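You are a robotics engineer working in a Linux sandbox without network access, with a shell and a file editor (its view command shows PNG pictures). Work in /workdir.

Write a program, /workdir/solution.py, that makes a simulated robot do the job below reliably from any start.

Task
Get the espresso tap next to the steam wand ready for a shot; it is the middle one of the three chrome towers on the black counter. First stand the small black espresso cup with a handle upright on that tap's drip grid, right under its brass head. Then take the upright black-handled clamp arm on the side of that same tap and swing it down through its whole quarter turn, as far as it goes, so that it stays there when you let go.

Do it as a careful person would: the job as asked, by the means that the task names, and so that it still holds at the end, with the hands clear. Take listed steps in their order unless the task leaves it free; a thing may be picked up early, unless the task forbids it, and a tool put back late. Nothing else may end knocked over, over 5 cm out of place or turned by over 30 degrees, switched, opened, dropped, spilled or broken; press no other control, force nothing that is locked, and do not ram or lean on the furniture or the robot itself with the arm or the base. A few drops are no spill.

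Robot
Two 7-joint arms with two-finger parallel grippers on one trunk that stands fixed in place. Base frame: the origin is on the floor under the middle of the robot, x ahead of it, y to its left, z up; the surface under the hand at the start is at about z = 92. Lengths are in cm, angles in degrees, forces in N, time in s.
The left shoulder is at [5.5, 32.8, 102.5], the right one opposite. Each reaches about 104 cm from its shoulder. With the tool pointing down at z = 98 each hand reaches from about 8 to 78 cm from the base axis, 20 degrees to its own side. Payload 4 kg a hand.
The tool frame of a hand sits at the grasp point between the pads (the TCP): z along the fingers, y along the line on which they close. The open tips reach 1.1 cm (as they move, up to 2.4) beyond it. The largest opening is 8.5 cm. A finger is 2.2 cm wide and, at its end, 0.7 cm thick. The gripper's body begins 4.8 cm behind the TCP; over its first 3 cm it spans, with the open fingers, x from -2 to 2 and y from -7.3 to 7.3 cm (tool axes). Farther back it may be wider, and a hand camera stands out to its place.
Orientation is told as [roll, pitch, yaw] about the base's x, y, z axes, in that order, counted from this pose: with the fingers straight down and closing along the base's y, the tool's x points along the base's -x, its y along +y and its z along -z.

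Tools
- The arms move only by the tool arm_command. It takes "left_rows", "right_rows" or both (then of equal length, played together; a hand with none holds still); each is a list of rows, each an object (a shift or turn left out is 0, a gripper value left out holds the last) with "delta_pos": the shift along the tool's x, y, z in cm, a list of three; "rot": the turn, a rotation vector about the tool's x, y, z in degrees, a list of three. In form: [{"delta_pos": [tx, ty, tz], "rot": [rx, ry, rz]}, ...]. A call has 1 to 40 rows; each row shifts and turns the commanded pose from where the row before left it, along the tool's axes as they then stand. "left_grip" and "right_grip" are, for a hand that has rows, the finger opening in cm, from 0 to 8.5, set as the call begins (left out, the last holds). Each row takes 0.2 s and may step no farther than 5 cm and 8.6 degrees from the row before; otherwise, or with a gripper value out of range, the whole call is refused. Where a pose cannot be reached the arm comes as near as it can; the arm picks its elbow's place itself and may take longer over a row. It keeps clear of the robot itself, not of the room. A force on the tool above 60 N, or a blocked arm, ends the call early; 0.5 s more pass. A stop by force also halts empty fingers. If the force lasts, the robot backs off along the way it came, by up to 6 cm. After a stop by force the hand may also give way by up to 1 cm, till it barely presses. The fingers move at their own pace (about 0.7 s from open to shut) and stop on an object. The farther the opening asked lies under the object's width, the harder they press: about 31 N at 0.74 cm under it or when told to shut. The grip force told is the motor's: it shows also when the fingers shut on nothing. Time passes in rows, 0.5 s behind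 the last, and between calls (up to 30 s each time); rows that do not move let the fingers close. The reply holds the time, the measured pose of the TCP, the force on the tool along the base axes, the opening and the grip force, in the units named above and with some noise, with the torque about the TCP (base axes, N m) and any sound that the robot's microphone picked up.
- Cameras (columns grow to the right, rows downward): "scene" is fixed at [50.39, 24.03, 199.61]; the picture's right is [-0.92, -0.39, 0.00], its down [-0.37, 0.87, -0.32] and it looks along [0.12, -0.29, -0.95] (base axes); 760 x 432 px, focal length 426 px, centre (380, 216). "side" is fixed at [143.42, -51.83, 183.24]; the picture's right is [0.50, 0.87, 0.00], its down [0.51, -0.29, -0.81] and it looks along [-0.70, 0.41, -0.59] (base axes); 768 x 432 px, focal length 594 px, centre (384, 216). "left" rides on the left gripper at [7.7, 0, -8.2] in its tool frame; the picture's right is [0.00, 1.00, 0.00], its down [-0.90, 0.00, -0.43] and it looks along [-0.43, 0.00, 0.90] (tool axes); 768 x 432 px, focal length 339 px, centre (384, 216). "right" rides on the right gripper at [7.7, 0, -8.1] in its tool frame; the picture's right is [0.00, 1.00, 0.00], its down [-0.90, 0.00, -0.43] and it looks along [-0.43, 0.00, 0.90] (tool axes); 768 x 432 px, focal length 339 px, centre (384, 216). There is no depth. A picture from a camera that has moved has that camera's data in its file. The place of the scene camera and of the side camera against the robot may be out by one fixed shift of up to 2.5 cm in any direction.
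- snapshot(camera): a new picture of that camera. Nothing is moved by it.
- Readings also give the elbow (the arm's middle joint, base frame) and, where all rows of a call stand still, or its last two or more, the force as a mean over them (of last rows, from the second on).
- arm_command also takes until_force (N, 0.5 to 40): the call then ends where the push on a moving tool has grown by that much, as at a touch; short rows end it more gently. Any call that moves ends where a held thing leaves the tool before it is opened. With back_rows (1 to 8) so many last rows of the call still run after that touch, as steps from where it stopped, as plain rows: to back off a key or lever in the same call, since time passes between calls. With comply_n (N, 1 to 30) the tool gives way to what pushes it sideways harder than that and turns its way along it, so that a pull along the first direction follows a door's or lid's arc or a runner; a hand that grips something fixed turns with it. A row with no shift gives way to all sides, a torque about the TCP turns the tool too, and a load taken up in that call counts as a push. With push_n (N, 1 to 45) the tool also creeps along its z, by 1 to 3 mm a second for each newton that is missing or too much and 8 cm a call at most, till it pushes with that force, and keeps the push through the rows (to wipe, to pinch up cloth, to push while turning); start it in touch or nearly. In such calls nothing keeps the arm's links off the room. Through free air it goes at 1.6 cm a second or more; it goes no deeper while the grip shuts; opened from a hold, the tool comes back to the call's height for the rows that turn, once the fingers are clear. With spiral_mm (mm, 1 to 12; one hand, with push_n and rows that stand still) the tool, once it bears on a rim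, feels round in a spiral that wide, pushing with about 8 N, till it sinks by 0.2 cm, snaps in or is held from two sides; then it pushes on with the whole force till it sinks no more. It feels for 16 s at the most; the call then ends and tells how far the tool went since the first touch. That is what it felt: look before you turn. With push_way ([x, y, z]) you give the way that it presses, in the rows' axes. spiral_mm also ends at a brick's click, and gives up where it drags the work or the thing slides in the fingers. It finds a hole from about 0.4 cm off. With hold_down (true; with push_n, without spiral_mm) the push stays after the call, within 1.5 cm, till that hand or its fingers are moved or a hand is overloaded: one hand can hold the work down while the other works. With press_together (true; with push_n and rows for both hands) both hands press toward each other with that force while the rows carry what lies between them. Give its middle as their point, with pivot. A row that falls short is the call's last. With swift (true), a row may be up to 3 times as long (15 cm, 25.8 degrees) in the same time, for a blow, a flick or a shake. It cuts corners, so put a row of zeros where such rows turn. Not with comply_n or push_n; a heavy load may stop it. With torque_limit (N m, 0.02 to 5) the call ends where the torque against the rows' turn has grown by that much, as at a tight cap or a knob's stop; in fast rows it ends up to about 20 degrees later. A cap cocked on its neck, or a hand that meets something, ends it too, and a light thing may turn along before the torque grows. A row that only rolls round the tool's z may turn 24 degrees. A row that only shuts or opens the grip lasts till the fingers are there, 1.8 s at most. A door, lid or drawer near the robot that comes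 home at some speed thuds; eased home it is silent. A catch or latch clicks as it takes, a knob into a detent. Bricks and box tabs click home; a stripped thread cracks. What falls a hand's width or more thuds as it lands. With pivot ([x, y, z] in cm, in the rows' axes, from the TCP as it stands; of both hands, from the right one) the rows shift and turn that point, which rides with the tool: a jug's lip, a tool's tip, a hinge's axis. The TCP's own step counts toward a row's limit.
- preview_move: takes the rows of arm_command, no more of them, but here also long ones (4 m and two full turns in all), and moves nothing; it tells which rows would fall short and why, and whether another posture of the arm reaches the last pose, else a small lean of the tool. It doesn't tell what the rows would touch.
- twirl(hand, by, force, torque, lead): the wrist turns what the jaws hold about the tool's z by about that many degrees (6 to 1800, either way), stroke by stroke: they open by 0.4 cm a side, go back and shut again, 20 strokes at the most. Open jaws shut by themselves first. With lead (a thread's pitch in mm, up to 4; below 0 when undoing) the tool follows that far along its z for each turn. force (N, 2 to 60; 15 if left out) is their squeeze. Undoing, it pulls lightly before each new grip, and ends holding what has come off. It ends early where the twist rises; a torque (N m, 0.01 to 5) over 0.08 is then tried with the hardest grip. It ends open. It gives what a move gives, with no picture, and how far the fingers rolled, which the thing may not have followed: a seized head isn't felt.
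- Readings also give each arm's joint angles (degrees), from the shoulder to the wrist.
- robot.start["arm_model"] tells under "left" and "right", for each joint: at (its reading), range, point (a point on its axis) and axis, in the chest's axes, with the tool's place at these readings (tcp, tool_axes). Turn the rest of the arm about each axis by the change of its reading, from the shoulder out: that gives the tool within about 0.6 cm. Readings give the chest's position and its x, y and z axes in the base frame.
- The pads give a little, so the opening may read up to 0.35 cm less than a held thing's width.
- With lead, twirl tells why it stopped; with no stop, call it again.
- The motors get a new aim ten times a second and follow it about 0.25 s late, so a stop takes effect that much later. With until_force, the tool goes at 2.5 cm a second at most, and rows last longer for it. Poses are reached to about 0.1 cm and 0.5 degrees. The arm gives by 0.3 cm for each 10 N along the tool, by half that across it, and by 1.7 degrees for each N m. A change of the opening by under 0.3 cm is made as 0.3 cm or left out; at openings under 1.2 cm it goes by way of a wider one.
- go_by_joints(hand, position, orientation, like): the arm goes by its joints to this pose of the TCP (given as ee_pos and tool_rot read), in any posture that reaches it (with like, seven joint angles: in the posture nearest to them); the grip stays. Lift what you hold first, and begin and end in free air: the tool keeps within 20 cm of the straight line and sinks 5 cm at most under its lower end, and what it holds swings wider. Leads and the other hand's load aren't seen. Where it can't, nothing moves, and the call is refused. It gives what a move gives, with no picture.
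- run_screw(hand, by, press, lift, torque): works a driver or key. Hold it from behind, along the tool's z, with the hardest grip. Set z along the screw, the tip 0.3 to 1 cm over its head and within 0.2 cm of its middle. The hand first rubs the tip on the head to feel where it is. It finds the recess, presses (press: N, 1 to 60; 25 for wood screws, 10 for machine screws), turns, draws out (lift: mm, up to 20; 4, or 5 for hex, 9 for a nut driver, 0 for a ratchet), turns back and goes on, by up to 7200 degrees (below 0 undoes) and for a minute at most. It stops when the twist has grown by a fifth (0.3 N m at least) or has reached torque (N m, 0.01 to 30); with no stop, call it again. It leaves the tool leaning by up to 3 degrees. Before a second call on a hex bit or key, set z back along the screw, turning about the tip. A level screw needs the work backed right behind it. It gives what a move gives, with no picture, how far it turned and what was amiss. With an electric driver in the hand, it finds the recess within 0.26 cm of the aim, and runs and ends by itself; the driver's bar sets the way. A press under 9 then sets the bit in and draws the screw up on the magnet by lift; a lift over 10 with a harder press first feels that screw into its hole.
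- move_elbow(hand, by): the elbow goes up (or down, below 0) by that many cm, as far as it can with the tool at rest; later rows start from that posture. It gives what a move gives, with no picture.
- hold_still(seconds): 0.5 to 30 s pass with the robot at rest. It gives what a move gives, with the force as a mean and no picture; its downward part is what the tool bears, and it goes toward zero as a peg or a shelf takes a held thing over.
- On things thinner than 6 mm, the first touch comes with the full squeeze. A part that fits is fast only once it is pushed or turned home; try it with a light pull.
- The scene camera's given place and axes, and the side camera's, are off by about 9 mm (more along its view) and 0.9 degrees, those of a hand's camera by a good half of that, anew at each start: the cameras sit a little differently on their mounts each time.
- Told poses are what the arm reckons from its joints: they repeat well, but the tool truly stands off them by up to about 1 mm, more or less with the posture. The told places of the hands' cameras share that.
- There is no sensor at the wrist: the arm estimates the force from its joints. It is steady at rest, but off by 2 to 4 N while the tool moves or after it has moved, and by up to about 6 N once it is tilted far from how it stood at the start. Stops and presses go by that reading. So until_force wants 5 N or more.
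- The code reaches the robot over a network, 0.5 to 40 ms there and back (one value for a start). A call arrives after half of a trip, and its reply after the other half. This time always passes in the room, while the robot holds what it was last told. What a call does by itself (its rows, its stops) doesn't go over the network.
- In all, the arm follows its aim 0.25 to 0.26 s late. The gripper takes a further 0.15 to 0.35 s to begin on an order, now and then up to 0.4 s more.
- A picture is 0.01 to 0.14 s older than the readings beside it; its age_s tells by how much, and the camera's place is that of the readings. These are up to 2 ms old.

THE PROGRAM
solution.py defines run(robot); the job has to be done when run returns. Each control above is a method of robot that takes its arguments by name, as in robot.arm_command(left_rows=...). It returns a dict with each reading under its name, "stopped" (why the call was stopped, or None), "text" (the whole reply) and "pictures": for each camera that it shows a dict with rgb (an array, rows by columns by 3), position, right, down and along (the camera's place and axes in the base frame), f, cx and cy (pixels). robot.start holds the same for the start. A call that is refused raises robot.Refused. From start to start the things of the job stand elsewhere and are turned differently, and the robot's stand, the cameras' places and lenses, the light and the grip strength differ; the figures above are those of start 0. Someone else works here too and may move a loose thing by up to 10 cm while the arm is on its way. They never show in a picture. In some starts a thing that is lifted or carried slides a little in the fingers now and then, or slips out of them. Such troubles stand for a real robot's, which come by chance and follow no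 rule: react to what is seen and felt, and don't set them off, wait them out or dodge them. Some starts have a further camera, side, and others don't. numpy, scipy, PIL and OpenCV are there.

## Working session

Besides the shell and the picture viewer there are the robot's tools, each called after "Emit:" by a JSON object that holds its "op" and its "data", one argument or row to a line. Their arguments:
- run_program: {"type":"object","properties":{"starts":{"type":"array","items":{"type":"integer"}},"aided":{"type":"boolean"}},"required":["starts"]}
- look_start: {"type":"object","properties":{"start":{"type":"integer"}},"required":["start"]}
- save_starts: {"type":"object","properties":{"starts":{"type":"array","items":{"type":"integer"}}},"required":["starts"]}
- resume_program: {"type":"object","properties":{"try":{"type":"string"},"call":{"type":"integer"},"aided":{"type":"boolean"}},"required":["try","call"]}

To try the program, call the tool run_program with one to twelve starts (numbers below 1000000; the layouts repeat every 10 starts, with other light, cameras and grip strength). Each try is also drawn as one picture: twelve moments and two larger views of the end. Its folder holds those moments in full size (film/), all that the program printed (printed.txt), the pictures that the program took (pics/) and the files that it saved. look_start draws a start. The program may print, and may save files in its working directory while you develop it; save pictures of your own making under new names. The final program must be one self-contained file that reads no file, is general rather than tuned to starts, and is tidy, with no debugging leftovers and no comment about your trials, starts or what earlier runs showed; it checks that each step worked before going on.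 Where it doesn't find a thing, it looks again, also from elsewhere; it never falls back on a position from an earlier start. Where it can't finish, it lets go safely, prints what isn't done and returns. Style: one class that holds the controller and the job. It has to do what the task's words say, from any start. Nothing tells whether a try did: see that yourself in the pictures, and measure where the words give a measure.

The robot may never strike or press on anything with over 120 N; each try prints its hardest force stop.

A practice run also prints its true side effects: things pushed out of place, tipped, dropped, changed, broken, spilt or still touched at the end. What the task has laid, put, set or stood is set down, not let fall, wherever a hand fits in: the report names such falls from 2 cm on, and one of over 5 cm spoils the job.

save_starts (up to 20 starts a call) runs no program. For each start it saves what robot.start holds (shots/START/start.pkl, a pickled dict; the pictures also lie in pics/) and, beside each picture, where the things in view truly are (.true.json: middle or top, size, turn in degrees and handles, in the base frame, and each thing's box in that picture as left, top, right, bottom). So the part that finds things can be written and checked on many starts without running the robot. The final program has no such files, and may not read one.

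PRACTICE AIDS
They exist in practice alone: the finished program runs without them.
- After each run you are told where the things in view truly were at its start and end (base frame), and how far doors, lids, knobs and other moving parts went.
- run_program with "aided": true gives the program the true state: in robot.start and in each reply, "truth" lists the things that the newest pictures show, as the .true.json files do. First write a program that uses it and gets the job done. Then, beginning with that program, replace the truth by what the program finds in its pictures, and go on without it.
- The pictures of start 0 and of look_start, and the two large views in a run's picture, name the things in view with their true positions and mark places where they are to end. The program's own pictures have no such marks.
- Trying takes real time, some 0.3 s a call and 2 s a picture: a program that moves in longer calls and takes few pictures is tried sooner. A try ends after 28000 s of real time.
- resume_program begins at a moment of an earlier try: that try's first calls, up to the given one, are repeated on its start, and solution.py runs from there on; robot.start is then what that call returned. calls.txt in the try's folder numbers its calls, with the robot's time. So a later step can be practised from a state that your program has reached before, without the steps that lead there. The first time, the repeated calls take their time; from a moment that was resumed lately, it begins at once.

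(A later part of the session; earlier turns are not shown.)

```bash
cd /workdir && cat rest.py
```

```text
    # ---- Seeing ----

    def camera(self, picture, correction=np.zeros(6), bar=None):
        """A picture's camera in the bar frame, shifted and turned by a correction in its own axes."""
        bar = self.bar if bar is None else bar
        back = turn("z", -bar[3])
        axes = back @ np.column_stack([picture["right"], picture["down"], picture["along"]])
        if "grey" not in picture:
            picture["grey"] = picture["rgb"].astype(np.float32).mean(2)
        return SimpleNamespace(
            place=back @ (picture["position"] - bar[:3]) + axes @ correction[:3],
            axes=axes @ Rotation.from_rotvec(correction[3:], degrees=True).as_matrix(),
            f=picture["f"], middle=np.array([picture["cx"], picture["cy"]]), grey=picture["grey"])

    def spot_bar(self, picture):
        """Rough place of the bar from the three ribbed patches of its drip grids, with a score."""
        cell = RIB_PITCH / 6
        points = sheet((70, 0), (50, 125), cell)
        image, seen = sample(self.camera(picture, bar=np.array([0, 0, GRID_HEIGHT, 0])), points)
        ribbed = cv2.blur(ribs(image, cell, 0.06) * seen, (6, 6))
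        ribbed = np.minimum(ribbed, np.minimum(np.roll(ribbed, 6, 1), np.roll(ribbed, -6, 1)))
        ribbed = np.clip(5 * ribbed[::4, ::4], 0, 1).astype(np.float32)
        ribbed[::8, ::8] += 0.1  # keeps the correlation defined where the picture is blank
        window, best = sheet((-2, 6), (24, 42), 4 * cell), (0, None)
        for yaw in range(-20, 21, 2):
            x, y, _ = np.moveaxis(window @ turn("z", yaw), -1, 0)
            patches = sum((abs(x - gx) < 7.8) & (abs(y - gy) < 5.6) for gx, gy in GRIDS).astype(np.float32)
            _, score, _, (j, i) = cv2.minMaxLoc(cv2.matchTemplate(ribbed, patches, cv2.TM_CCOEFF_NORMED))
            if score > best[0]:
                best = score, np.r_[(points[4 * i, 4 * j] - window[0, 0])[:2], GRID_HEIGHT, yaw]
        return best

    @staticmethod
    def match_grid(camera, middle, half, reach, offset=(0, 0, 0), whole=False):
        """How far a patch of the grid pattern appears from its place, and how well it fits."""
        cell = RIB_PITCH / 12
        points, margin = sheet(middle, half, cell), round(reach / cell)
        wanted = sum(grid_pattern(points + (a, b, 0)) for a, b in product((-cell / 4, cell / 4), repeat=2)) / 4
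        wanted = cv2.GaussianBlur(wanted, (0, 0), 1.3)
        wide = sheet(middle, cell * (np.array(points.shape[:2]) // 2 + margin), cell)
        image, seen = sample(camera, wide + offset)
        if seen[margin:-margin, margin:-margin].mean() < (0.5 if whole else 0.99):
            return np.zeros(3), 0.0
        if whole:
            image, wanted = ribs(image, cell, 0.12), ribs(wanted, cell, 0.12)
            image[::8, ::8] += 0.1
        fit = cv2.matchTemplate(image, wanted, cv2.TM_CCOEFF_NORMED)
        _, score, _, (j, i) = cv2.minMaxLoc(fit)
        if not (0 < i < 2 * margin and 0 < j < 2 * margin):
            return np.zeros(3), 0.0
        di, dj = ((a - c) / (2 * (a - 2 * b + c) - 1e-9) for a, b, c in (fit[i - 1:i + 2, j], fit[i, j - 1:j + 2]))
        return np.array([i + di - margin, j + dj - margin, 0]) * cell + offset, score

    def grid_marks(self, camera, grids=GRIDS, offset=(0, 0, 0)):
        """Points of the drip grids, the pixels at which they are seen, and how well all of them fit."""
        marks = SimpleNamespace(points=[], pixels=[], score=0.0)
        for grid, dx, dy in product(grids, (-7, 0, 7), (-5, 0, 5)):
            point = np.array([grid[0] + dx, grid[1] + dy, 0])
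            shift, fit = self.match_grid(camera, point[:2], (2.0, 2.2), 0.5, offset)
            if fit > 0.7:
                marks.points.append(point)
                marks.pixels.append(project(camera, point + shift))
                marks.score += fit - 0.6
        return marks

    def adjust(self, hand, picture, marks):
        """Fit the bar's place, both cameras' mounts and each view's own small error to old and new marks."""
        new = SimpleNamespace(hand=hand, picture=picture, own=np.zeros(6), **vars(marks))
        views = self.views[:3] + self.views[3:][-5:] + [new]

        def unpack(values):
            return values[:4], dict(zip(HANDS, values[4:16].reshape(2, 6))), values[16:].reshape(-1, 6)

        def errors(values):
            bar, mounts, own = unpack(values)
            seen = [project(self.camera(view.picture, mounts[view.hand] + extra, bar), view.points) - view.pixels
                    for view, extra in zip(views, own)]
            return np.concatenate([(bar[2:3] - GRID_HEIGHT) / 0.2, values[4:16] / 0.6, values[16:] / 0.1,
                                   np.concatenate(seen).ravel() / 0.3])

        guess = np.concatenate([self.bar, *self.mounts.values(), *(view.own for view in views)])
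        fit = least_squares(errors, guess, loss="soft_l1", f_scale=2.0, max_nfev=25, ftol=1e-4)
        bar, mounts, own = unpack(fit.x)
        pixel_error = 0.3 * np.sqrt(np.mean(fit.fun[-2 * len(marks.points):] ** 2))
        return SimpleNamespace(
            bar=bar, mounts=mounts, views=views, own=own, camera=self.camera(picture, mounts[hand] + own[-1], bar),
            sound=pixel_error < 0.8 and abs(mounts[hand]).max() < 3 and abs(own[-1]).max() < 0.5)

    def first_guesses(self, hand, picture):
        """Cameras that fit one grid each; a partly covered grid may match some ribs too far."""
        def matches(camera):
            return [self.match_grid(camera, grid, (9.5, 8.5), 4 if self.views else 8, whole=True) for grid in GRIDS]

        changes = product((0, -0.7, 0.7, -1.4, 1.4), (0,) if self.views else np.arange(-6, 6.1, 1.5))
        camera = max((self.camera(picture, self.mounts[hand], self.bar + (0, 0, *change)) for change in changes),
                     key=lambda tried: sum(score for _, score in matches(tried)))
        for grid, (offset, score) in zip(GRIDS, matches(camera)):
            marks = self.grid_marks(camera, [grid], offset)
            if score > 0.35 and len(marks.points) > 3:
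                yield self.adjust(hand, picture, marks).camera

    def picture(self, camera):
        return dict(self.robot.snapshot(camera=camera)["pictures"][camera])

    def look(self, hand):
        """Take a picture and refine bar and mount by the grids in it; gives its true camera, if known."""
        picture = self.picture(hand)
        known = sum(view.hand == hand for view in self.views)
        camera = self.camera(picture, self.mounts[hand]) if known else None
        guesses = [camera] if known else []
        guesses += self.first_guesses(hand, picture) if known < 3 else []
        marks = max(map(self.grid_marks, guesses), key=lambda found: found.score, default=None)
        if marks and len(marks.points) > (3 if known > 2 else 8):
            fit = self.adjust(hand, picture, marks)
            if fit.sound:
                camera, self.bar, self.mounts = fit.camera, fit.bar, fit.mounts
                self.views.append(fit.views[-1])
                for view, own in zip(fit.views, fit.own):
                    view.own = own
        return camera

    @staticmethod
    def fit_lining(camera, guess):
        """How well the cup's white inside fits near a guess (0 if not at all), and its middle in space."""
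        rays, radii = heading(np.arange(0, 360, 6.0)), np.arange(1.8, 4.0, 0.04)
        middle, radius = np.array(guess, float), LINING_RADIUS
        for width in (0.8, 0.35):
            image, seen = sample(camera, middle + rays[:, None] * radii[:, None])
            drop = -np.gradient(cv2.GaussianBlur(image, (9, 1), 1.5), axis=1) * (abs(radii - radius) < width)
            sharp = seen.all(1) & (drop.max(1) > 0.02 * np.median(image[:, 0]))
            if sharp.sum() < 30:
                return 0, None
            edge = (middle + rays * radii[drop.argmax(1), None])[sharp, :2]
            fit = least_squares(lambda v: np.linalg.norm(edge - v[:2], axis=1) - v[2],
                                [*middle[:2], radius], loss="cauchy", f_scale=0.06)
            middle[:2], radius = fit.x[:2], fit.x[2]
        on_circle = (abs(fit.fun) < 0.15).sum()
        if on_circle < 34 or not 2.2 < radius < 3.6:
            return 0, None
        middle = camera.place + (middle - camera.place) * LINING_RADIUS / radius
        toward = np.degrees(np.arctan2(*(camera.place - middle)[1::-1]))
        inside, _ = sample(camera, middle + rays[:, None] * np.linspace(0.3, 2.3, 6)[:, None])
        wall, _ = sample(camera, middle + 2.9 * heading(toward + np.linspace(-50, 50, 11))[:, None]
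                         - np.outer((1, 1.6, 2.2, 2.8), (0, 0, 1)))
        white = np.median(inside)
        if np.median(wall) > (0.75 if on_circle > 44 else 0.42) * white or np.percentile(inside, 15) < 0.65 * white:
            return 0, None
        return on_circle, middle

    def find_cup(self, camera):
        """Where the cup stands upright in a picture, or None."""
        points = sheet((-10, 17), (26, 34), 0.15, LINING_HEIGHT)
        image, seen = sample(camera, points)
        shade = np.log(image + 15)
        radius = np.linalg.norm(sheet((0, 0), (3.4, 3.4), 0.15), axis=-1)

        def mean(values, mask):
            return cv2.filter2D(values.astype(np.float32), -1, mask / mask.sum())

        inside = mean(shade, radius < 2.5)
        spread = np.sqrt((mean(shade ** 2, radius < 2.5) - inside ** 2).clip(0))
        score = (inside - mean(shade, (radius > 3) & (radius < 3.4)) - spread) * (mean(seen, radius < 3.4) > 0.9)
        best, place = 0, None
        for _ in range(14):
            _, peak, _, (j, i) = cv2.minMaxLoc(score)
            score[max(0, i - 15):i + 15, max(0, j - 15):j + 15] = 0
            fit, middle = self.fit_lining(camera, points[i, j]) if peak > 0.1 else (0, None)
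            if fit > best:
                scale = (camera.place[2] - LINING_HEIGHT) / (camera.place[2] - middle[2])
                if 0.94 < scale < 1.08:
                    best, place = fit, (camera.place + (middle - camera.place) * scale) * (1, 1, 0)
        return place

    @staticmethod
    def handle_votes(camera, place):
        """For each direction, how well the picture's edges run along a handle that points there."""
        line = CubicSpline(np.linspace(0, 1, len(HANDLE_LINE)), HANDLE_LINE)(np.linspace(0, 1, 25))
        tube = place + heading(DIRECTIONS)[:, None] * line[:, :1] + line[:, 1:] * (0, 0, 1)
        sight = (tube - place)[..., None, :] + unit(camera.place - tube)[..., None, :] * np.arange(0.2, 9, 0.3)[:, None]
        body = np.interp(sight[..., 2], (0, 2, CUP_HEIGHT), (2.1, 2.8, CUP_RADIUS), right=0)
        visible = (np.hypot(sight[..., 0], sight[..., 1]) > body).all(-1)
        scale = camera.f / np.linalg.norm(place + (0, 0, 3) - camera.place)
        slopes = np.gradient(scale * cv2.GaussianBlur(np.log(camera.grey + 20), (0, 0), max(0.6, 0.05 * scale)))
        pixels = project(camera, tube) - 0.5
        steps = np.gradient(pixels, axis=1)
        along = unit(steps)
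        across = along[..., ::-1] * (1, -1)
        fit = 0
        for side in (-1, 1):
            spots = (pixels + side * scale * np.linspace(0.1, 0.45, 4)[:, None, None, None] * across).astype(np.float32)
            slope = np.array([np.dstack([cv2.remap(s.astype(np.float32), spot, None, cv2.INTER_LINEAR)
                                         for s in slopes[::-1]]) for spot in spots])
            crosswise, lengthwise = (((slope * way).sum(-1) ** 2).mean(0) for way in (across, along))
            fit = fit + (crosswise - lengthwise) / (crosswise + lengthwise + 0.06) / 2
        return ((fit - 0.4) * np.linalg.norm(steps, axis=-1) / scale * visible).sum(1)

    def watch_cup(self, hand):
        """Take a picture and note the cup's place and the signs of its handle; True if it is seen."""
        camera = self.look(hand)
        place = None if camera is None else self.find_cup(camera)
        if place is None:
            return False
        votes = self.handle_votes(camera, place)
        if self.cup is not None and np.linalg.norm(place - self.cup.place) < 0.7:
            votes = votes + self.cup.votes
        self.cup = SimpleNamespace(place=place, votes=votes)
        return True

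    def held_foot(self, hand):
        place, axes = self.pose(hand)
        return place + axes @ self.seat

    def cup_slide(self, hand, last):
        """How far the held cup is off its seat in the fingers: as last if hidden, None if not there."""
        due = self.held_foot(hand) + (0, 0, LINING_HEIGHT)
        fit, middle = self.fit_lining(self.camera(self.picture(hand), self.mounts[hand]), due)
        if fit:
            return middle - due
        return last if self.hidden(hand, self.held_foot(hand)) else None

    # ---- Moving ----

    def follow(self, hand, poses, step=1.5, swing=3.0, start=None, **options):
        """Move the tool straight through poses; True if it got to the last without being stopped."""
        places, axes = route([start or self.pose(hand)] + list(poses), step, swing)
        rows = [{"delta_pos": ((p1 - p0) @ r0).tolist(),
                 "rot": Rotation.from_matrix(r0.T @ r1).as_rotvec(degrees=True).tolist()}
                for p0, p1, r0, r1 in zip(places, places[1:], axes, axes[1:])]
        for first in range(0, len(rows), 40):
            self.readings = self.robot.arm_command(**{f"{hand}_rows": rows[first:first + 40]}, **options)
            if self.readings["stopped"]:
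                return False
        return np.linalg.norm(self.pose(hand)[0] - places[-1]) < 0.8

    def grip(self, hand, opening):
        self.readings = self.robot.arm_command(**{f"{hand}_rows": [{}] * 4, f"{hand}_grip": opening})
        return self.opening(hand)

    def posture_gaps(self, hand, postures):
        """For each posture, the least distance of hand and arm from everything else."""
        tool = self.forward(hand, postures)[:2]
        return np.minimum(self.hand_gaps(tool, self.opening(hand), self.loose_solids()), self.arm_gaps(hand, postures))

    def free_between(self, hand, a, b, margin):
        """Whether the arm keeps its distance, or gains it, while its joints turn evenly from a to b."""
        turned = np.linspace(0, abs(b - a).max(), int(abs(b - a).max() / 4) + 3)
        gaps = self.posture_gaps(hand, np.linspace(a, b, len(turned)))
        wanted = np.minimum(gaps[0] + turned / 25, gaps[-1] + turned[::-1] / 25)
        return (gaps > wanted.clip(1.0, margin) - 0.6).all()

    def stops_between(self, hand, start, goal, margin):
        """The postures through which the joints can turn freely from start to goal, or None."""
        if self.free_between(hand, start, goal, margin):
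            return [goal]
        raised = [(start + goal) / 2 + (0, -lean, 0, fold, 0, 0, 0) for lean, fold in product((10, 20, 35), (0, 12))]
        drawn_in = [(base, lean, 0, elbow, 0, wrist, 0) for base, lean, elbow, wrist in product(
            (goal[0], goal[0] / 2, 0), (15, -10), (100, 125), (-30, 25, 65))]
        nearby = [end + np.random.default_rng(0).normal(0, spread, (40, 7))
                  for end, spread in product((start, goal), (10, 25))]
        low, high = self.arms[hand].limits
        vias = np.vstack([raised, drawn_in, *nearby]).clip(low + 5, high - 5)
        vias = vias[self.posture_gaps(hand, vias) > margin]
        trees = [[start]], [[goal]]
        for via in sorted(vias, key=lambda via: np.linalg.norm(via - start) + np.linalg.norm(via - goal)):
            paths = []
            for tree in trees:
                nearest = min(tree, key=lambda path: np.linalg.norm(path[-1] - via))
                path = next((path + [via] for path in (tree[0], nearest)
                             if self.free_between(hand, path[-1], via, margin)), None)
                if path:
                    tree.append(path)
                    paths.append(path)
            if len(paths) == 2:
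                return paths[0][1:] + paths[1][-2::-1]
        return None

    def travel(self, hand, goals, margin=4.0):
        """Go by the joints to the first of these postures that has a free way; True if there."""
        for goal in goals:
            stops = self.stops_between(hand, self.joints(hand), goal, margin)
            if stops and all(self.swing_joints(hand, stop) for stop in stops):
                self.readings = self.robot.hold_still(seconds=0.5)
                return True
        return False

    def swing_joints(self, hand, goal):
        """Turn the joints to a posture in hops short enough to keep to the way that was checked."""
        now = self.joints(hand)
        hops = np.linspace(now, goal, int(abs(goal - now).max() / 45) + 2)[1:]
        to_base = turn("z", self.bar[3])
        for posture, place, axes in zip(hops, *self.forward(hand, hops)[:2]):
            try:
                self.readings = self.robot.go_by_joints(
                    hand=hand, position=(to_base @ place + self.bar[:3]).tolist(), like=posture.tolist(),
                    orientation=Rotation.from_matrix(to_base @ axes @ DOWN).as_euler("xyz", degrees=True).tolist())
            except self.robot.Refused:
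                return False
            if self.readings["stopped"]:
                return False
        return True

    def view_from(self, hand, target, yaw, distance, margin=3.0):
        """Bring the hand's camera to see a place on the counter from about this direction."""
        for off, farther, height in product((0, 8, -8), (0, 4, -3, 8), (10, 14, 18)):
            pose = np.array([*target[:2], height]) - (distance + farther) * heading(yaw + off), aim(yaw + off, 10)
            if self.hand_gaps((pose[0][None], pose[1][None]), OPEN, self.loose_solids())[0] > margin:
                postures = self.postures(hand, pose)
                if len(postures) and self.travel(hand, postures[self.arm_gaps(hand, postures) > margin][:2], margin):
                    return True
        return False
```

```bash
cd /workdir && cat job.py tail.py dev.py; cat lg.py; for s in 2 4 5 6 8; do grep ^look runs/013_start$s/printed.txt | head -5; done
```

```text
    def back_off(self, hand, opening=OPEN):
        """Let go and, if the hand is close to something, draw it back by the freest way."""
        if self.seat is not None:
            self.set_down(hand)
        if abs(self.opening(hand) - opening) > 0.3:
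            self.grip(hand, opening)
        pose = self.pose(hand)

        def freedom(way):
            path = route([pose] + way)
            reached = len(self.rehearse(hand, self.joints(hand)[None], path))
            return min(0.4, self.hand_gaps(path, opening)[2:].min()) + reached

        if self.hand_gaps(route([pose]), opening, self.loose_solids())[0] < 2.5:
            ways = [self.approach(pose)[1::-1], [shifted(pose, 9)], [shifted(pose, 3, 7)], [shifted(pose, 6)]]
            self.follow(hand, max(ways, key=freedom), 1.0)

    # ---- The job ----

    def find_bar(self):
        """Find the bar roughly in a view from afar and choose the arm for it."""
        pictures = self.readings["pictures"]
        for attempt in range(4):
            score, bar = max((self.spot_bar(dict(picture)) for picture in pictures.values()), key=lambda spot: spot[0])
            if score > 0.45:
                self.bar = bar
                self.hand = HANDS[int(bar[1] < 14)]
                return
            for hand in HANDS if attempt < 2 else ():
                place, axes = self.pose(hand)
                self.follow(hand, [(place + (0, 0, 2), turn("y", -15) @ axes)], until_force=10)
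            pictures = {name: self.picture(name) for name in pictures}
        raise Unfinished("the espresso bar was not found")

    def survey(self, hand):
        """Look at the drip grids from three sides, which tells where bar and camera really are."""
        for yaw, y in ((15, 18), (-15, 18), (45, 18), (0, 0), (-15, 0), (45, 0), (0, 18), (30, 18), (60, 18)):
            known = sum(view.hand == hand for view in self.views)
            if known < 3 and self.view_from(hand, (-2, y), yaw, 26, margin=4 if self.views else 7):
                self.watch_cup(hand)
        if not any(view.hand == hand for view in self.views):
            raise Unfinished("the drip grids were not recognised")

    def locate_cup(self, hand):
        """Look at the cup from close by; where it isn't seen, from other sides and from afar."""
        last = GRIDS[0] if self.cup is None else self.cup.place
        views = [(last, yaw, 15) for yaw in (25, 0, 55, -25)]
        views += [((-8, y), yaw, 20) for yaw, y in product((20, -15, 45), (30, 0, 15))]
        if not any(self.view_from(hand, *view) and self.watch_cup(hand) for view in views):
            raise Unfinished("the cup was not found standing upright")

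    def holds_cup(self, hand):
        return 5.7 < self.opening(hand) < 6.8

    def take_cup(self, hand, yaw, hold, leeway):
        """Close in on the cup with a look at each step, unless it has moved; True if it is then lifted."""
        expected = self.cup.place
        for step in range(5):
            seen = self.watch_cup(hand)
            pose, approach = self.pose(hand), self.approach(self.cup_pose(self.cup.place, yaw, *hold))
            left = np.linalg.norm(approach[2][0] - pose[0])
            if left < 0.35 and (seen or step and self.hidden(hand, self.cup.place)):
                self.grip(hand, 4.5)
                if not self.holds_cup(hand):
                    return False
                self.seat = (self.cup.place - pose[0]) @ pose[1] * (1, 0, 1)
                return self.follow(hand, [shifted(pose, up=0.6 * LIFT)], 0.3)
            goal = approach[1 if left > 9 else 2]
            if not seen or np.linalg.norm(self.cup.place - expected) > leeway:
                return False
            if self.hand_gaps(route([pose, goal]), OPEN)[1:].min() < 0.25:
                return False
            if not self.follow(hand, [goal], 0.5, until_force=10):
                return False
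        return False

    def set_down(self, hand):
        """Lower the held cup till it stands, and let go."""
        foot = self.held_foot(hand)
        if self.opening(hand) > 4.8:
            self.follow(hand, [shifted(self.pose(hand), up=-foot[2] - 0.6)], 0.12, until_force=5)
        self.grip(hand, OPEN)
        self.seat, self.cup = None, SimpleNamespace(place=foot * (1, 1, 0), votes=0 * DIRECTIONS)

    def carry_cup(self, hand, plan):
        """Carry the cup in short legs with a look after each; where it slides, take it anew."""
        slide = np.zeros(3)
        for place, axes in list(zip(*route(plan.carry, 2.8, 12)))[1:]:
            if not self.follow(hand, [(place, axes)], 0.5, until_force=10):
                return
            slide = self.cup_slide(hand, slide)
            if slide is None or np.linalg.norm(slide) > 0.7 or not self.holds_cup(hand):
                slide = np.zeros(3)
                self.set_down(hand)
                if not self.take_cup(hand, np.degrees(np.arctan2(axes[1, 2], axes[0, 2])), plan.hold, 2.5):
                    return
        place, axes = self.pose(hand)
        miss = (self.held_foot(hand) + slide) * (1, 1, 0)
        path = route([(place, axes), (place - miss, axes)])
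        if 0.2 < np.linalg.norm(miss) < 1.5 and self.hand_gaps(path, self.opening(hand)).min() > 0.4:
            self.follow(hand, [(place - miss, axes)], 0.3, until_force=10)

    def cup_is_home(self):
        return np.linalg.norm(self.cup.place) < 0.8

    def plan_for_either_arm(self, planner):
        """A plan for the arm in use or else, once that is parked, for the other one."""
        plan, other = planner(self.hand), HANDS[self.hand == "left"]
        if plan is None and planner(other) and self.travel(self.hand, [self.arms[self.hand].at]):
            self.hand = other
            self.survey(other)
            plan = planner(other)
        return plan

    def stand_cup(self):
        """Bring the cup under the head, planning anew whenever it is not where it should be."""
        self.locate_cup(self.hand)
        for _ in range(10):
            if self.cup_is_home():
                return
            plan, hand = self.plan_for_either_arm(self.plan_cup), self.hand
            if plan is None:
                raise Unfinished("the cup stands where the hand cannot take it")
            if self.travel(hand, plan.postures) and self.take_cup(hand, plan.yaw, plan.hold, 1.0):
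                self.carry_cup(hand, plan)
            self.back_off(hand)
            if not self.watch_cup(hand):
                self.locate_cup(hand)
        if not self.cup_is_home():
            raise Unfinished("the cup could not be brought under the head")

    def holds_lever(self, hand):
        return 1.0 < self.opening(hand) < 2.4

    def felt_angle(self, hand):
        """How far the clamp arm is swung down, by the place of the fingers that hold it."""
        place, axes = self.pose(hand)
        x, _, z = place + 0.7 * axes[:, 2] - LEVER_PIVOT
        return LEVER_LEAN - np.degrees(np.arctan2(x, z))

    def take_lever(self, hand, hold):
        """Go in on the clamp arm, a little below where it should stand, and shut; True if it is there."""
        if not self.follow(hand, [self.lever_pose(self.lever_angle + 2, *hold)], 0.5, until_force=10):
            return False
        self.grip(hand, 0)
        return self.holds_lever(hand)

    def pull_lever(self, hand, hold):
        """Swing the held clamp arm down till it follows no farther; True if that is at its stop."""
        asked, at_stop = self.lever_angle, False
        while asked < LEVER_TRAVEL + 25 and not at_stop:
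            before = self.felt_angle(hand)
            step = max(4.0, min(20.0, LEVER_TRAVEL - 6 - before))
            arc = [self.lever_pose(angle, *hold) for angle in np.linspace(asked, asked + step, 4)]
            self.follow(hand, arc[1:], 0.4, start=arc[0])
            asked += step
            if self.readings["stopped"] or not self.holds_lever(hand):
                return False
            self.lever_angle = self.felt_angle(hand)
            at_stop = self.lever_angle > LEVER_TRAVEL - 4 and self.felt_angle(hand) - before < 0.35 * step
        eased = self.lever_pose(self.felt_angle(hand) + 1, *hold)
        self.follow(hand, [eased], 0.4, start=self.lever_pose(asked, *hold))
        return at_stop

    def swing_lever(self):
        """Swing the clamp arm down to its stop, let go, and feel whether it has stayed there."""
        for _ in range(4):
            plan, hand = self.plan_for_either_arm(self.plan_lever), self.hand
            if plan is None:
                raise Unfinished("the clamp arm is out of reach")
            self.grip(hand, 4.5)
            if self.travel(hand, plan.postures):
                self.look(hand)
                down = self.take_lever(hand, plan.hold) and self.pull_lever(hand, plan.hold)
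                self.back_off(hand, 3.8)
                if down:
                    down = self.take_lever(hand, plan.hold)
                    self.back_off(hand, 3.8)
                if down:
                    return
        raise Unfinished("the clamp arm could not be swung down to its stop")

    def work(self):
        """Do the job; where it can't be finished, let go and tell what is left."""
        steps = [(self.stand_cup, "standing the cup under the head"), (self.swing_lever, "swinging the clamp arm down"),
                 (self.stand_cup, "making sure that the cup still stands there")]
        try:
            self.find_bar()
            self.survey(self.hand)
            while steps:
                steps[0][0]()
                del steps[0]
            print("Done: the cup stands under the head and the clamp arm is down.")
        except (Unfinished, self.robot.Refused) as trouble:
            if self.hand:
                self.back_off(self.hand)
            print(f"Not done: {'; '.join(name for _, name in steps)}. Reason: {trouble}.")


def run(robot):
    Barista(robot).work()

import pickle, time as _t
np.set_printoptions(precision=2,suppress=True,linewidth=170)
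_print=print
_log=[]
def log(*a):
    _log.append(' '.join(str(x) for x in a)); open('log.txt','a').write(_log[-1]+'\n')
class Logged:
    def __init__(s,r): s.r=r; s.start=r.start; s.Refused=r.Refused; s.truth=None
    def __getattr__(s,n):
        f=getattr(s.r,n)
        def g(**k):
            try: o=f(**k)
            except s.r.Refused as e:
                log('  REFUSED',n,e); _print('REFUSED',n); raise
            if 'truth' in o: s.truth=o['truth']
            h=k.get('hand') or ('left' if 'left_rows' in k else 'right' if 'right_rows' in k else None)
            if h and 'time' in o:
                log(f"  {o['time']:.1f} {n[:5]} {h[0]} {len(k.get(h+'_rows',[]))} {o[h+'_ee_pos']} F{o[h+'_wrist_force']} o{o[h+'_opening']} g{o[h+'_finger_force']} q{np.round(o[h+'_joint angles']).astype(int).tolist()}",
                      ('like err %.1f'%abs(np.array(k['like'])-o[h+'_joint angles']).max()) if 'like' in k else '',('STOP '+o['stopped'][:110]) if o['stopped'] else '',[l for l in o['text'].split('\n') if 'sound' in l or 'hear' in l or 'short' in l] or '')
            return o
        return g
class Dev(Barista):
    def __init__(s,r):
        super().__init__(r); s.saved=[]
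    def look(s,hand):
        n=len(s.views);c=super().look(hand)
        log('look',hand,'ok' if c else None,len(s.views[-1].points) if len(s.views)>n else 'NOMARKS','bar',s.bar,'mount',s.mounts[hand])
        if c:
            s.saved.append(dict(cam=SimpleNamespace(**{**vars(c),'grey':np.round(c.grey).astype(np.uint8)}),hand=hand,bar=s.bar.copy(),truth=s.robot.truth,pose=s.pose(hand),time=s.readings['time']))
            pickle.dump(s.saved,open('views.pkl','wb'))
        return c
    def watch_cup(s,hand):
        o=super().watch_cup(hand)
        t=[(t['centre'],t['yaw'],t['tilt']) for t in s.robot.truth or [] if t['name']=='espresso cup']
        log('CUP',o,s.cup and (s.cup.place[:2],float(wrap(DIRECTIONS[s.cup.votes.argmax()])),round(float(s.cup.votes.max()),1)),t)
        return o
def _trace(name):
    f=getattr(Barista,name)
    def g(s,*a,**k):
        t=_t.process_time();o=f(s,*a,**k)
        r=o if not isinstance(o,SimpleNamespace) else {k:v for k,v in vars(o).items() if k not in ('postures','carry')}
        log('>>',name,r,'t=%.0f cpu=%.1f'%(s.readings['time'],_t.process_time()-t),'lever %.1f'%s.lever_angle if 'lever' in name else '')
        return o
    setattr(Dev,name,g)
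for _n in 'find_bar survey locate_cup view_from travel plan_cup take_cup cup_slide carry_cup set_down stand_cup plan_lever take_lever pull_lever swing_lever'.split(): _trace(_n)
def run(robot):
    Dev(Logged(robot)).work()
import sys,re
for f in sys.argv[1:]:
    print('==',f); out=[]; o=''
    for l in open(f+'/log.txt'):
        l=l.strip()
        m=re.search(r' o([\d.]+) g',l)
        if m: o=m.group(1)
        if l.startswith('>> cup_slide'):
            v=re.findall(r'-?\d+\.\d*',l.split('t=')[0]); out.append(('.' if max(abs(float(x)) for x in v)<0.25 else '(%s|%s)'%(','.join('%.1f'%float(x) for x in v),o)) if v else '(None|%s)'%o)
        elif l.startswith('CUP'): 
            v=re.findall(r'-?\d+\.\d*',l); out.append('C'+l.split()[1][0]+'['+','.join('%.1f'%float(x) for x in v[:2])+']')
        elif l.startswith('>>') and l.split()[1] not in ('view_from','travel','survey','find_bar','stand_cup','swing_lever','carry_cup','locate_cup'): out.append(re.sub(r" cpu=\S+|[{}']|np.float64",'',l[3:]).strip()+';')
        elif 'STOP' in l: out.append('STOP@z%s'%re.search(r'([\d.]+)\] F',l).group(1))
        elif 'REFUSED' in l or l.startswith('>> travel False') and 'cpu=0.0' not in l: out.append(l[:40]) if not out or out[-1][:10]!=l[:10] else 0
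    print(' '.join(out).replace('. .','..').replace('. .','..'))
```

```bash
cd /workdir && tail -45 solution.py; for s in 2 4 5 6 8; do echo == $s; grep ^look runs/013_start$s/log.txt | sed -n '1,4p;$p'; done; ls runs/013_start8 runs/013_start8/film
```

```text
            if h and 'time' in o:
                log(f"  {o['time']:.1f} {n[:5]} {h[0]} {len(k.get(h+'_rows',[]))} {o[h+'_ee_pos']} F{o[h+'_wrist_force']} o{o[h+'_opening']} g{o[h+'_finger_force']} q{np.round(o[h+'_joint angles']).astype(int).tolist()}",
                      ('like err %.1f'%abs(np.array(k['like'])-o[h+'_joint angles']).max()) if 'like' in k else '',('STOP '+o['stopped'][:110]) if o['stopped'] else '',[l for l in o['text'].split('\n') if 'sound' in l or 'hear' in l or 'short' in l] or '')
            return o
        return g
class Dev(Barista):
    def __init__(s,r):
        super().__init__(r); s.saved=[]
    def look(s,hand):
        n=len(s.views);c=super().look(hand)
        log('look',hand,'ok' if c else None,len(s.views[-1].points) if len(s.views)>n else 'NOMARKS','bar',s.bar,'mount',s.mounts[hand])
        if c:
            s.saved.append(dict(cam=SimpleNamespace(**{**vars(c),'grey':np.round(c.grey).astype(np.uint8)}),hand=hand,bar=s.bar.copy(),truth=s.robot.truth,pose=s.pose(hand),time=s.readings['time']))
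            pickle.dump(s.saved,open('views.pkl','wb'))
        return c
    def watch_cup(s,hand):
        o=super().watch_cup(hand)
        t=[(t['centre'],t['yaw'],t['tilt']) for t in s.robot.truth or [] if t['name']=='espresso cup']
        log('CUP',o,s.cup and (s.cup.place[:2],float(wrap(DIRECTIONS[s.cup.votes.argmax()])),round(float(s.cup.votes.max()),1)),t)
        return o
def _trace(name):
    f=getattr(Barista,name)
    def g(s,*a,**k):
        t=_t.process_time();o=f(s,*a,**k)
        r=o if not isinstance(o,SimpleNamespace) else {k:v for k,v in vars(o).items() if k not in ('postures','carry')}
        log('>>',name,r,'t=%.0f cpu=%.1f'%(s.readings['time'],_t.process_time()-t),'lever %.1f'%s.lever_angle if 'lever' in name else '')
        return o
    setattr(Dev,name,g)
for _n in 'find_bar survey locate_cup view_from travel plan_cup take_cup cup_slide carry_cup set_down stand_cup plan_lever take_lever pull_lever swing_lever'.split(): _trace(_n)
def run(robot):
    Dev(Logged(robot)).work()

class Trial(Dev):
    first=True
    def plan_cup(s,hand):
        if s.first:
            s.first=False; key=(round(s.bar[0]),round(s.bar[1]*2)/2); lay={(78,-23.5):2,(68,-23.5):4,(78,26.5):8,(68,46.5):5,(73,31.5):6}[min([(78,-23.5),(68,-23.5),(78,26.5),(68,46.5),(73,31.5)],key=lambda k:np.hypot(k[0]-s.bar[0],k[1]-s.bar[1]))]
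            dip,depths,yaws={2:(20,(2.4,),None),4:(3,(1.4,),None),8:(30,(1.0,),None),5:(3,(2.4,),None),6:(9,(0.6,),(25,))}[lay]
            real=s.grasps
            s.grasps=lambda d,ds:[g for g in real(dip,depths) if yaws is None or g[0] in yaws] if d==dip else []
            p=super().plan_cup(hand); del s.grasps
            if p: return p
        return super().plan_cup(hand)
    def swing_lever(s): raise Unfinished('trial ends here')
def run(robot): Trial(Logged(robot)).work()
== 2
look right ok 21 bar [ 78.65 -23.73  92.24  -0.26] mount [-0.   -0.45 -0.31 -0.49 -0.39  0.58]
look right ok 22 bar [ 78.21 -23.56  92.25  -0.13] mount [-0.17 -0.17 -0.66 -0.46 -0.47  0.52]
look right ok 14 bar [ 77.97 -23.52  92.25  -0.2 ] mount [-0.21 -0.03 -0.85 -0.42 -0.5   0.58]
look right ok 5 bar [ 78.01 -23.52  92.25  -0.01] mount [-0.09 -0.01 -0.86 -0.43 -0.66  0.48]
look right ok 6 bar [ 78.05 -23.51  92.29   0.08] mount [-0.05 -0.08 -0.87 -0.52 -0.74  0.45]
== 4
look right ok 11 bar [ 66.91 -23.19  92.36  -0.05] mount [ 0.    0.47  0.32 -0.02 -0.05  0.07]
look right ok 24 bar [ 67.63 -23.39  92.36  -0.18] mount [0.18 0.15 0.93 0.09 0.22 0.08]
look right ok 12 bar [ 67.93 -23.42  92.36  -0.03] mount [0.28 0.03 1.14 0.13 0.03 0.04]
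look right ok 6 bar [ 67.94 -23.43  92.36  -0.02] mount [0.29 0.03 1.16 0.13 0.   0.04]
look right ok 13 bar [ 67.98 -23.4   92.36   0.07] mount [ 0.3   0.06  1.18  0.17 -0.02 -0.05]
== 5
look left ok 20 bar [68.03 46.32 92.28  0.17] mount [-0.   -0.13 -0.09  0.23  0.12 -0.17]
look left ok 23 bar [67.94 46.42 92.29  0.22] mount [-0.08 -0.05 -0.15  0.31  0.08 -0.19]
look left ok 10 bar [67.84 46.52 92.29  0.23] mount [-0.16  0.06 -0.23  0.33  0.05 -0.2 ]
look left ok 5 bar [67.8  46.52 92.29  0.04] mount [-0.27  0.06 -0.22  0.33  0.18 -0.1 ]
look left ok 10 bar [67.8  46.53 92.27  0.03] mount [-0.28  0.07 -0.18  0.32  0.19 -0.11]
== 6
look left ok 23 bar [73.5  31.64 92.26  0.46] mount [-0.   -0.34 -0.24 -0.75  0.32 -0.46]
look left ok 15 bar [72.98 31.65 92.26  0.38] mount [ 0.08 -0.08 -0.62 -0.78  0.37 -0.41]
look left ok 20 bar [72.92 31.68 92.25  0.12] mount [-0.11 -0.12 -0.6  -0.8   0.57 -0.3 ]
look left ok 9 bar [72.92 31.69 92.25  0.18] mount [-0.07 -0.12 -0.61 -0.8   0.52 -0.3 ]
look left ok 8 bar [72.93 31.75 92.26  0.26] mount [-0.11 -0.04 -0.55 -0.71  0.54 -0.45]
== 8
look left ok 14 bar [77.98 26.87 92.26  0.31] mount [ 0.   -0.3  -0.21 -0.24 -0.28  0.41]
look left ok 22 bar [78.05 26.5  92.26  0.15] mount [ 0.25 -0.23 -0.26 -0.13 -0.06  0.38]
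look left ok 14 bar [77.87 26.46 92.26 -0.  ] mount [ 0.23 -0.15 -0.36 -0.1  -0.07  0.54]
look left ok 5 bar [77.89 26.46 92.27  0.1 ] mount [ 0.3  -0.13 -0.36 -0.11 -0.17  0.5 ]
look left ok 6 bar [77.85 26.48 92.27 -0.31] mount [ 0.06 -0.14 -0.32 -0.1   0.13  0.76]
runs/013_start8:
calls.txt
film
film.png
log.txt
pics
printed.txt
solution.py
views.pkl

runs/013_start8/film:
00_0s.png
01_20s.png
02_32s.png
03_49s.png
04_68s.png
05_89s.png
06_100s.png
07_120s.png
08_143s.png
09_169s.png
10_189s.png
11_212s.png
```

```bash
cd /workdir && grep -v "^look" runs/013_start8/log.txt | sed -n '20,130p' | cut -c1-190
```

```text
  40.8 go_by l 0 [54.22, 32.27, 115.56] F[1.3, 1.8, -1.2] o8.51 g0.1 q[47, 31, 10, 110, -97, -92, 24] like err 0.8  
  42.4 go_by l 0 [47.49, 32.12, 101.24] F[1.4, 0.7, -3.1] o8.51 g0.0 q[47, 34, -1, 131, -99, -82, 14] like err 1.3  
  43.9 go_by l 0 [54.88, 23.19, 102.18] F[0.7, 2.1, -0.7] o8.51 g0.1 q[48, 39, -1, 112, -98, -84, 29] like err 0.7  
>> travel True t=45 cpu=0.5 
>> view_from True t=45 cpu=0.5 
CUP True (array([-5.56, 33.33]), -12.0, 0.7) [([73.5, 59.5, 95.1], -8.0, 0)]
>> survey None t=45 cpu=4.9 
  47.2 go_by l 0 [47.55, 32.12, 101.36] F[2.6, -0.1, -1.5] o8.51 g0.0 q[46, 34, -2, 131, -99, -82, 14] like err 1.3  
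  49.4 go_by l 0 [56.23, 39.64, 103.63] F[1.3, 0.9, -2.1] o8.51 g0.0 q[25, 33, -1, 134, -69, -78, 9] like err 0.3  
  51.6 go_by l 0 [59.87, 47.27, 104.05] F[1.6, -0.1, -1.1] o8.51 g0.0 q[5, 31, 0, 137, -38, -75, 5] like err 0.7  
  53.8 go_by l 0 [58.73, 53.43, 102.28] F[0.3, 0.9, -1.0] o8.51 g0.0 q[-16, 31, 1, 141, -9, -72, 1] like err 0.9  
>> travel True t=55 cpu=0.2 
>> view_from True t=55 cpu=0.2 
CUP True (array([-5.61, 33.19]), -12.0, 0.7) [([73.5, 59.5, 95.1], -8.0, 0)]
>> locate_cup None t=55 cpu=0.4 
>> plan_cup {'yaw': 20, 'hold': (30, 1.0)} t=55 cpu=0.2 
  57.4 go_by l 0 [62.68, 52.59, 103.2] F[1.2, 1.2, -0.3] o8.51 g0.0 q[-20, 22, 0, 130, 4, -42, -6] like err 0.1  
  59.8 go_by l 0 [61.64, 55.73, 106.72] F[2.3, 1.7, -1.5] o8.51 g0.2 q[-26, 14, -2, 118, 13, -12, -11] like err 2.8  
>> travel True t=61 cpu=0.0 
CUP True (array([-5.57, 33.2 ]), -18.0, 0.5) [([73.5, 59.5, 95.1], -8.0, 0)]
  64.5 arm_c l 15 [66.15, 57.36, 100.89] F[1.0, 1.1, -1.2] o8.51 g0.0 q[-21, 25, 3, 115, 12, -20, -10]   
CUP True (array([-5.57, 33.2 ]), -18.0, 0.4) [([73.5, 59.5, 95.1], -8.0, 0)]
  68.0 arm_c l 14 [71.49, 59.37, 97.33] F[-0.1, 0.6, 0.8] o8.51 g0.2 q[-21, 35, 3, 106, 12, -21, -10]   
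CUP True (array([-5.47, 33.27]), -18.0, 0.5) [([73.5, 59.5, 95.1], -8.0, 0)]
  69.9 arm_c l 4 [71.47, 59.37, 97.34] F[-0.1, 0.8, 1.1] o6.24 g31.0 q[-21, 35, 3, 106, 12, -21, -10]   
  71.0 arm_c l 3 [71.56, 59.35, 97.99] F[1.7, 0.4, -1.4] o6.24 g30.8 q[-22, 34, 3, 106, 12, -20, -10]   
>> take_cup True t=71 cpu=0.6 
  72.5 arm_c l 5 [69.35, 58.83, 98.33] F[1.5, 1.5, -2.1] o6.24 g30.5 q[-22, 32, 3, 110, 12, -22, -10]   
>> cup_slide [-0.03  0.02 -0.04] t=72 cpu=0.0 
  74.1 arm_c l 5 [67.26, 58.26, 98.48] F[1.5, 1.4, 2.4] o6.13 g30.6 q[-22, 29, 3, 114, 11, -24, -10]   
>> cup_slide [-0.16 -0.03 -1.18] t=74 cpu=0.0 
  75.6 arm_c l 15 [67.23, 58.24, 98.47] F[1.1, 1.2, 2.0] o6.13 g30.5 q[-21, 29, 4, 114, 11, -24, -9]  STOP stopped in row 5 (left hand): the force on the tool changed by as much as was asked
  77.3 arm_c l 4 [67.23, 58.24, 98.48] F[0.5, 1.4, 0.7] o8.51 g0.1 q[-21, 29, 4, 114, 11, -24, -9]   
>> set_down None t=77 cpu=0.0 
CUP True (array([-9.99, 32.03]), 3.0, 0.6) [([69.1, 58.2, 95.1], -18.0, 0)]
  78.6 arm_c l 3 [67.0, 58.15, 97.09] F[-0.8, 1.8, 0.7] o8.51 g0.0 q[-22, 31, 3, 115, 12, -26, -10]   
CUP True (array([-10.01,  32.03]), 9.0, 0.9) [([69.1, 58.2, 95.1], -18.0, 0)]
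  80.8 arm_c l 4 [66.97, 58.17, 97.18] F[0.4, 1.1, 0.9] o6.08 g31.3 q[-23, 31, 3, 115, 12, -26, -10]   
  81.7 arm_c l 2 [67.02, 58.25, 97.69] F[0.1, 1.0, -2.3] o6.08 g31.1 q[-22, 30, 3, 114, 12, -24, -10]   
>> take_cup True t=82 cpu=0.5 
  83.2 arm_c l 5 [65.16, 57.7, 98.31] F[1.3, 0.5, -1.9] o6.08 g31.0 q[-23, 28, 3, 118, 12, -26, -10]   
>> cup_slide [ 0.05  0.06 -0.14] t=83 cpu=0.0 
  84.7 arm_c l 5 [63.12, 57.29, 98.36] F[0.6, 1.8, -0.7] o6.08 g30.7 q[-24, 26, 3, 122, 13, -28, -10]   
>> cup_slide [ 0.06  0.08 -0.17] t=85 cpu=0.0 
  85.4 arm_c l 1 [63.04, 57.22, 98.26] F[-0.1, 2.0, -1.4] o6.08 g30.8 q[-22, 26, 4, 122, 11, -28, -8]   
>> cup_slide [ 0.12  0.05 -0.15] t=85 cpu=0.0 
>> carry_cup None t=85 cpu=0.6 
  89.0 arm_c l 15 [63.09, 57.28, 96.92] F[-0.5, 2.2, 1.0] o6.08 g30.7 q[-22, 28, 4, 122, 11, -31, -8]  STOP stopped in row 15 (left hand): the force on the tool changed by as much as was ask
  90.9 arm_c l 4 [63.09, 57.28, 96.93] F[-0.7, 1.7, 0.3] o8.51 g0.1 q[-22, 28, 4, 122, 11, -30, -8]   
>> set_down None t=91 cpu=0.0 
  94.5 arm_c l 15 [53.25, 53.66, 106.38] F[1.3, 1.8, -1.9] o8.51 g0.1 q[-28, 4, 0, 131, 21, -16, -17]   
CUP True (array([-14.09,  31.17]), -15.0, 0.0) [([65.2, 57.4, 94.8], -17.0, 0)]
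>> plan_cup {'yaw': 5, 'hold': (9, 0.2)} t=94 cpu=0.3 
  97.3 go_by l 0 [54.18, 57.06, 102.73] F[1.1, 2.0, -0.1] o8.51 g0.0 q[-40, 18, 0, 136, 36, -46, -11] like err 0.5  
  99.5 go_by l 0 [51.72, 56.59, 102.09] F[0.5, 2.4, 0.7] o8.51 g0.1 q[-55, 32, -1, 141, 50, -76, -5] like err 0.6  
>> travel True t=100 cpu=0.0 
CUP True (array([-14.38,  31.08]), -15.0, 0.0) [([65.2, 57.4, 94.8], -17.0, 0)]
  103.9 arm_c l 13 [56.99, 57.03, 98.3] F[-1.0, 2.8, 0.1] o8.51 g0.1 q[-48, 41, -3, 135, 42, -77, -2]   
CUP True (array([-14.41,  31.14]), -15.0, 0.0) [([65.2, 57.4, 94.8], -17.0, 0)]
  107.4 arm_c l 14 [63.31, 57.57, 96.69] F[0.4, 2.5, -0.7] o8.51 g0.0 q[-43, 45, -5, 126, 36, -71, -3]   
CUP True (array([-14.17,  31.21]), 0.0, 0.0) [([65.2, 57.4, 94.8], -17.0, 0)]
  109.4 arm_c l 4 [63.28, 57.59, 96.7] F[0.0, 2.2, -0.5] o6.36 g30.8 q[-43, 45, -5, 126, 36, -71, -3]   
  110.5 arm_c l 3 [63.38, 57.54, 97.38] F[0.3, 1.8, -1.8] o6.36 g30.9 q[-43, 44, -5, 126, 36, -70, -4]   
>> take_cup True t=110 cpu=0.8 
  111.4 arm_c l 2 [62.76, 57.65, 97.88] F[0.5, 2.4, -1.8] o6.36 g30.7 q[-44, 42, -5, 127, 36, -70, -4]   
>> cup_slide [ 0.3   0.02 -0.23] t=111 cpu=0.0 
  113.1 arm_c l 6 [62.7, 54.76, 97.97] F[-1.8, 5.7, 1.6] o6.33 g30.2 q[-39, 42, -6, 131, 27, -72, 0]   
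>> cup_slide None t=113 cpu=0.0 
  114.7 arm_c l 16 [62.69, 54.73, 97.96] F[-1.2, 4.9, 0.2] o6.33 g31.2 q[-39, 42, -6, 131, 27, -73, 0]  STOP stopped in row 5 (left hand): the force on the tool changed by as much as was ask
  116.4 arm_c l 4 [62.69, 54.73, 97.97] F[-1.4, 4.6, -0.7] o8.51 g0.0 q[-39, 42, -6, 131, 27, -73, 0]   
>> set_down None t=116 cpu=0.0 
CUP True (array([-15.15,  28.54]), -3.0, 0.1) [([64.1, 54.7, 94.8], -15.0, 0)]
  117.7 arm_c l 3 [62.58, 54.91, 96.82] F[-0.5, 3.1, -0.7] o8.51 g0.1 q[-39, 44, -6, 131, 28, -74, 1]   
CUP True (array([-15.18,  28.54]), 6.0, 0.1) [([64.1, 54.7, 94.8], -15.0, 0)]
  119.6 arm_c l 4 [62.57, 54.91, 96.81] F[-0.9, 3.0, -0.5] o6.36 g30.5 q[-39, 44, -6, 131, 28, -74, 1]   
  120.7 arm_c l 3 [62.68, 54.92, 97.44] F[0.3, 3.1, -2.7] o6.36 g30.8 q[-39, 42, -6, 131, 28, -73, 0]   
>> take_cup True t=121 cpu=0.4 
  122.4 arm_c l 6 [62.59, 52.08, 97.89] F[1.8, 2.9, -2.1] o6.36 g30.7 q[-34, 42, -8, 134, 19, -76, 4]   
>> cup_slide [ 0.21  0.03 -0.14] t=122 cpu=0.0 
  124.1 arm_c l 6 [62.65, 49.33, 97.89] F[0.0, 2.0, -1.4] o6.36 g31.4 q[-28, 42, -10, 137, 9, -79, 6]   
>> cup_slide [ 0.18 -0.01 -0.14] t=124 cpu=0.0 
  125.8 arm_c l 6 [62.62, 46.64, 97.93] F[-0.3, 3.5, -0.7] o6.19 g30.5 q[-22, 42, -12, 139, -1, -81, 8]   
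>> cup_slide None t=126 cpu=0.0 
  127.2 arm_c l 15 [62.63, 46.64, 97.94] F[-0.1, 3.3, -0.6] o6.19 g31.0 q[-22, 42, -12, 139, -1, -82, 8]  STOP stopped in row 4 (left hand): the force on the tool changed by as much as was a
  128.9 arm_c l 4 [62.63, 46.63, 97.95] F[-0.2, 3.1, -0.6] o8.51 g0.1 q[-22, 42, -12, 138, -1, -80, 8]   
>> set_down None t=129 cpu=0.0 
CUP True (array([-15.4 ,  20.16]), -18.0, 0.1) [([63.9, 46.3, 94.8], -18.0, 0)]
  130.3 arm_c l 3 [62.32, 46.61, 96.68] F[-0.6, 2.7, -0.9] o8.51 g0.1 q[-22, 45, -11, 139, 0, -85, 8]   
CUP True (array([-15.46,  20.17]), -18.0, -0.1) [([63.9, 46.3, 94.8], -18.0, 0)]
  132.4 arm_c l 4 [62.28, 46.6, 96.68] F[-1.1, 2.7, -0.9] o6.19 g30.8 q[-22, 45, -11, 139, 0, -85, 8]   
  133.5 arm_c l 3 [62.31, 46.62, 97.32] F[-0.1, 2.3, -3.0] o6.19 g30.7 q[-22, 44, -11, 139, 0, -84, 8]   
>> take_cup True t=134 cpu=0.4 
  135.2 arm_c l 6 [62.59, 43.9, 97.89] F[0.1, 3.6, -2.0] o6.19 g30.0 q[-16, 43, -14, 139, -11, -84, 9]   
>> cup_slide [ 0.01  0.1  -1.37] t=135 cpu=0.0 
  136.6 arm_c l 16 [62.56, 43.93, 97.88] F[0.4, 3.8, -1.1] o6.19 g31.1 q[-16, 43, -14, 139, -11, -84, 9]  STOP stopped in row 4 (left hand): the force on the tool changed by as much as was a
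  138.3 arm_c l 4 [62.56, 43.93, 97.89] F[0.2, 3.5, -1.8] o8.48 g0.1 q[-16, 43, -14, 139, -11, -84, 9]   
>> set_down None t=138 cpu=0.0 
CUP True (array([-15.47,  17.74]), -15.0, 0.0) [([63.8, 44.0, 94.8], -15.0, 0)]
  139.6 arm_c l 3 [62.25, 44.21, 96.64] F[1.8, 4.1, 0.4] o8.48 g0.1 q[-17, 45, -13, 140, -10, -86, 8]   
CUP True (array([-15.51,  17.74]), 18.0, -0.1) [([63.8, 44.0, 94.8], -15.0, 0)]
  141.7 arm_c l 4 [62.31, 44.12, 96.65] F[1.8, 3.6, 0.2] o6.19 g30.9 q[-16, 45, -13, 140, -10, -86, 8]   
  142.8 arm_c l 3 [62.23, 44.22, 97.28] F[1.2, 4.1, -2.6] o6.19 g31.0 q[-17, 44, -13, 140, -10, -85, 8]   
>> take_cup True t=143 cpu=0.4 
  144.7 arm_c l 7 [62.58, 41.24, 97.88] F[1.8, 4.1, -1.5] o6.19 g31.1 q[-10, 43, -16, 139, -21, -85, 10]   
>> cup_slide [ 0.17  0.13 -0.23] t=145 cpu=0.0 
  146.4 arm_c l 6 [62.57, 38.51, 97.84] F[-0.2, 5.9, 1.3] o6.13 g30.8 q[-4, 43, -18, 137, -31, -86, 11]   
>> cup_slide [ 0.04  0.1  -1.36] t=146 cpu=0.0 
  148.1 arm_c l 16 [62.55, 38.47, 97.84] F[0.2, 4.0, -0.4] o6.13 g30.7 q[-4, 43, -18, 137, -31, -86, 11]  STOP stopped in row 5 (left hand): the force on the tool changed by as much as was a
  149.9 arm_c l 4 [62.55, 38.47, 97.85] F[0.1, 3.7, -1.3] o8.48 g0.0 q[-4, 43, -18, 137, -31, -86, 11]   
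>> set_down None t=150 cpu=0.0 
CUP True (array([-15.43,  12.15]), 27.0, -0.1) [([63.8, 38.4, 94.8], -15.0, 0)]
```

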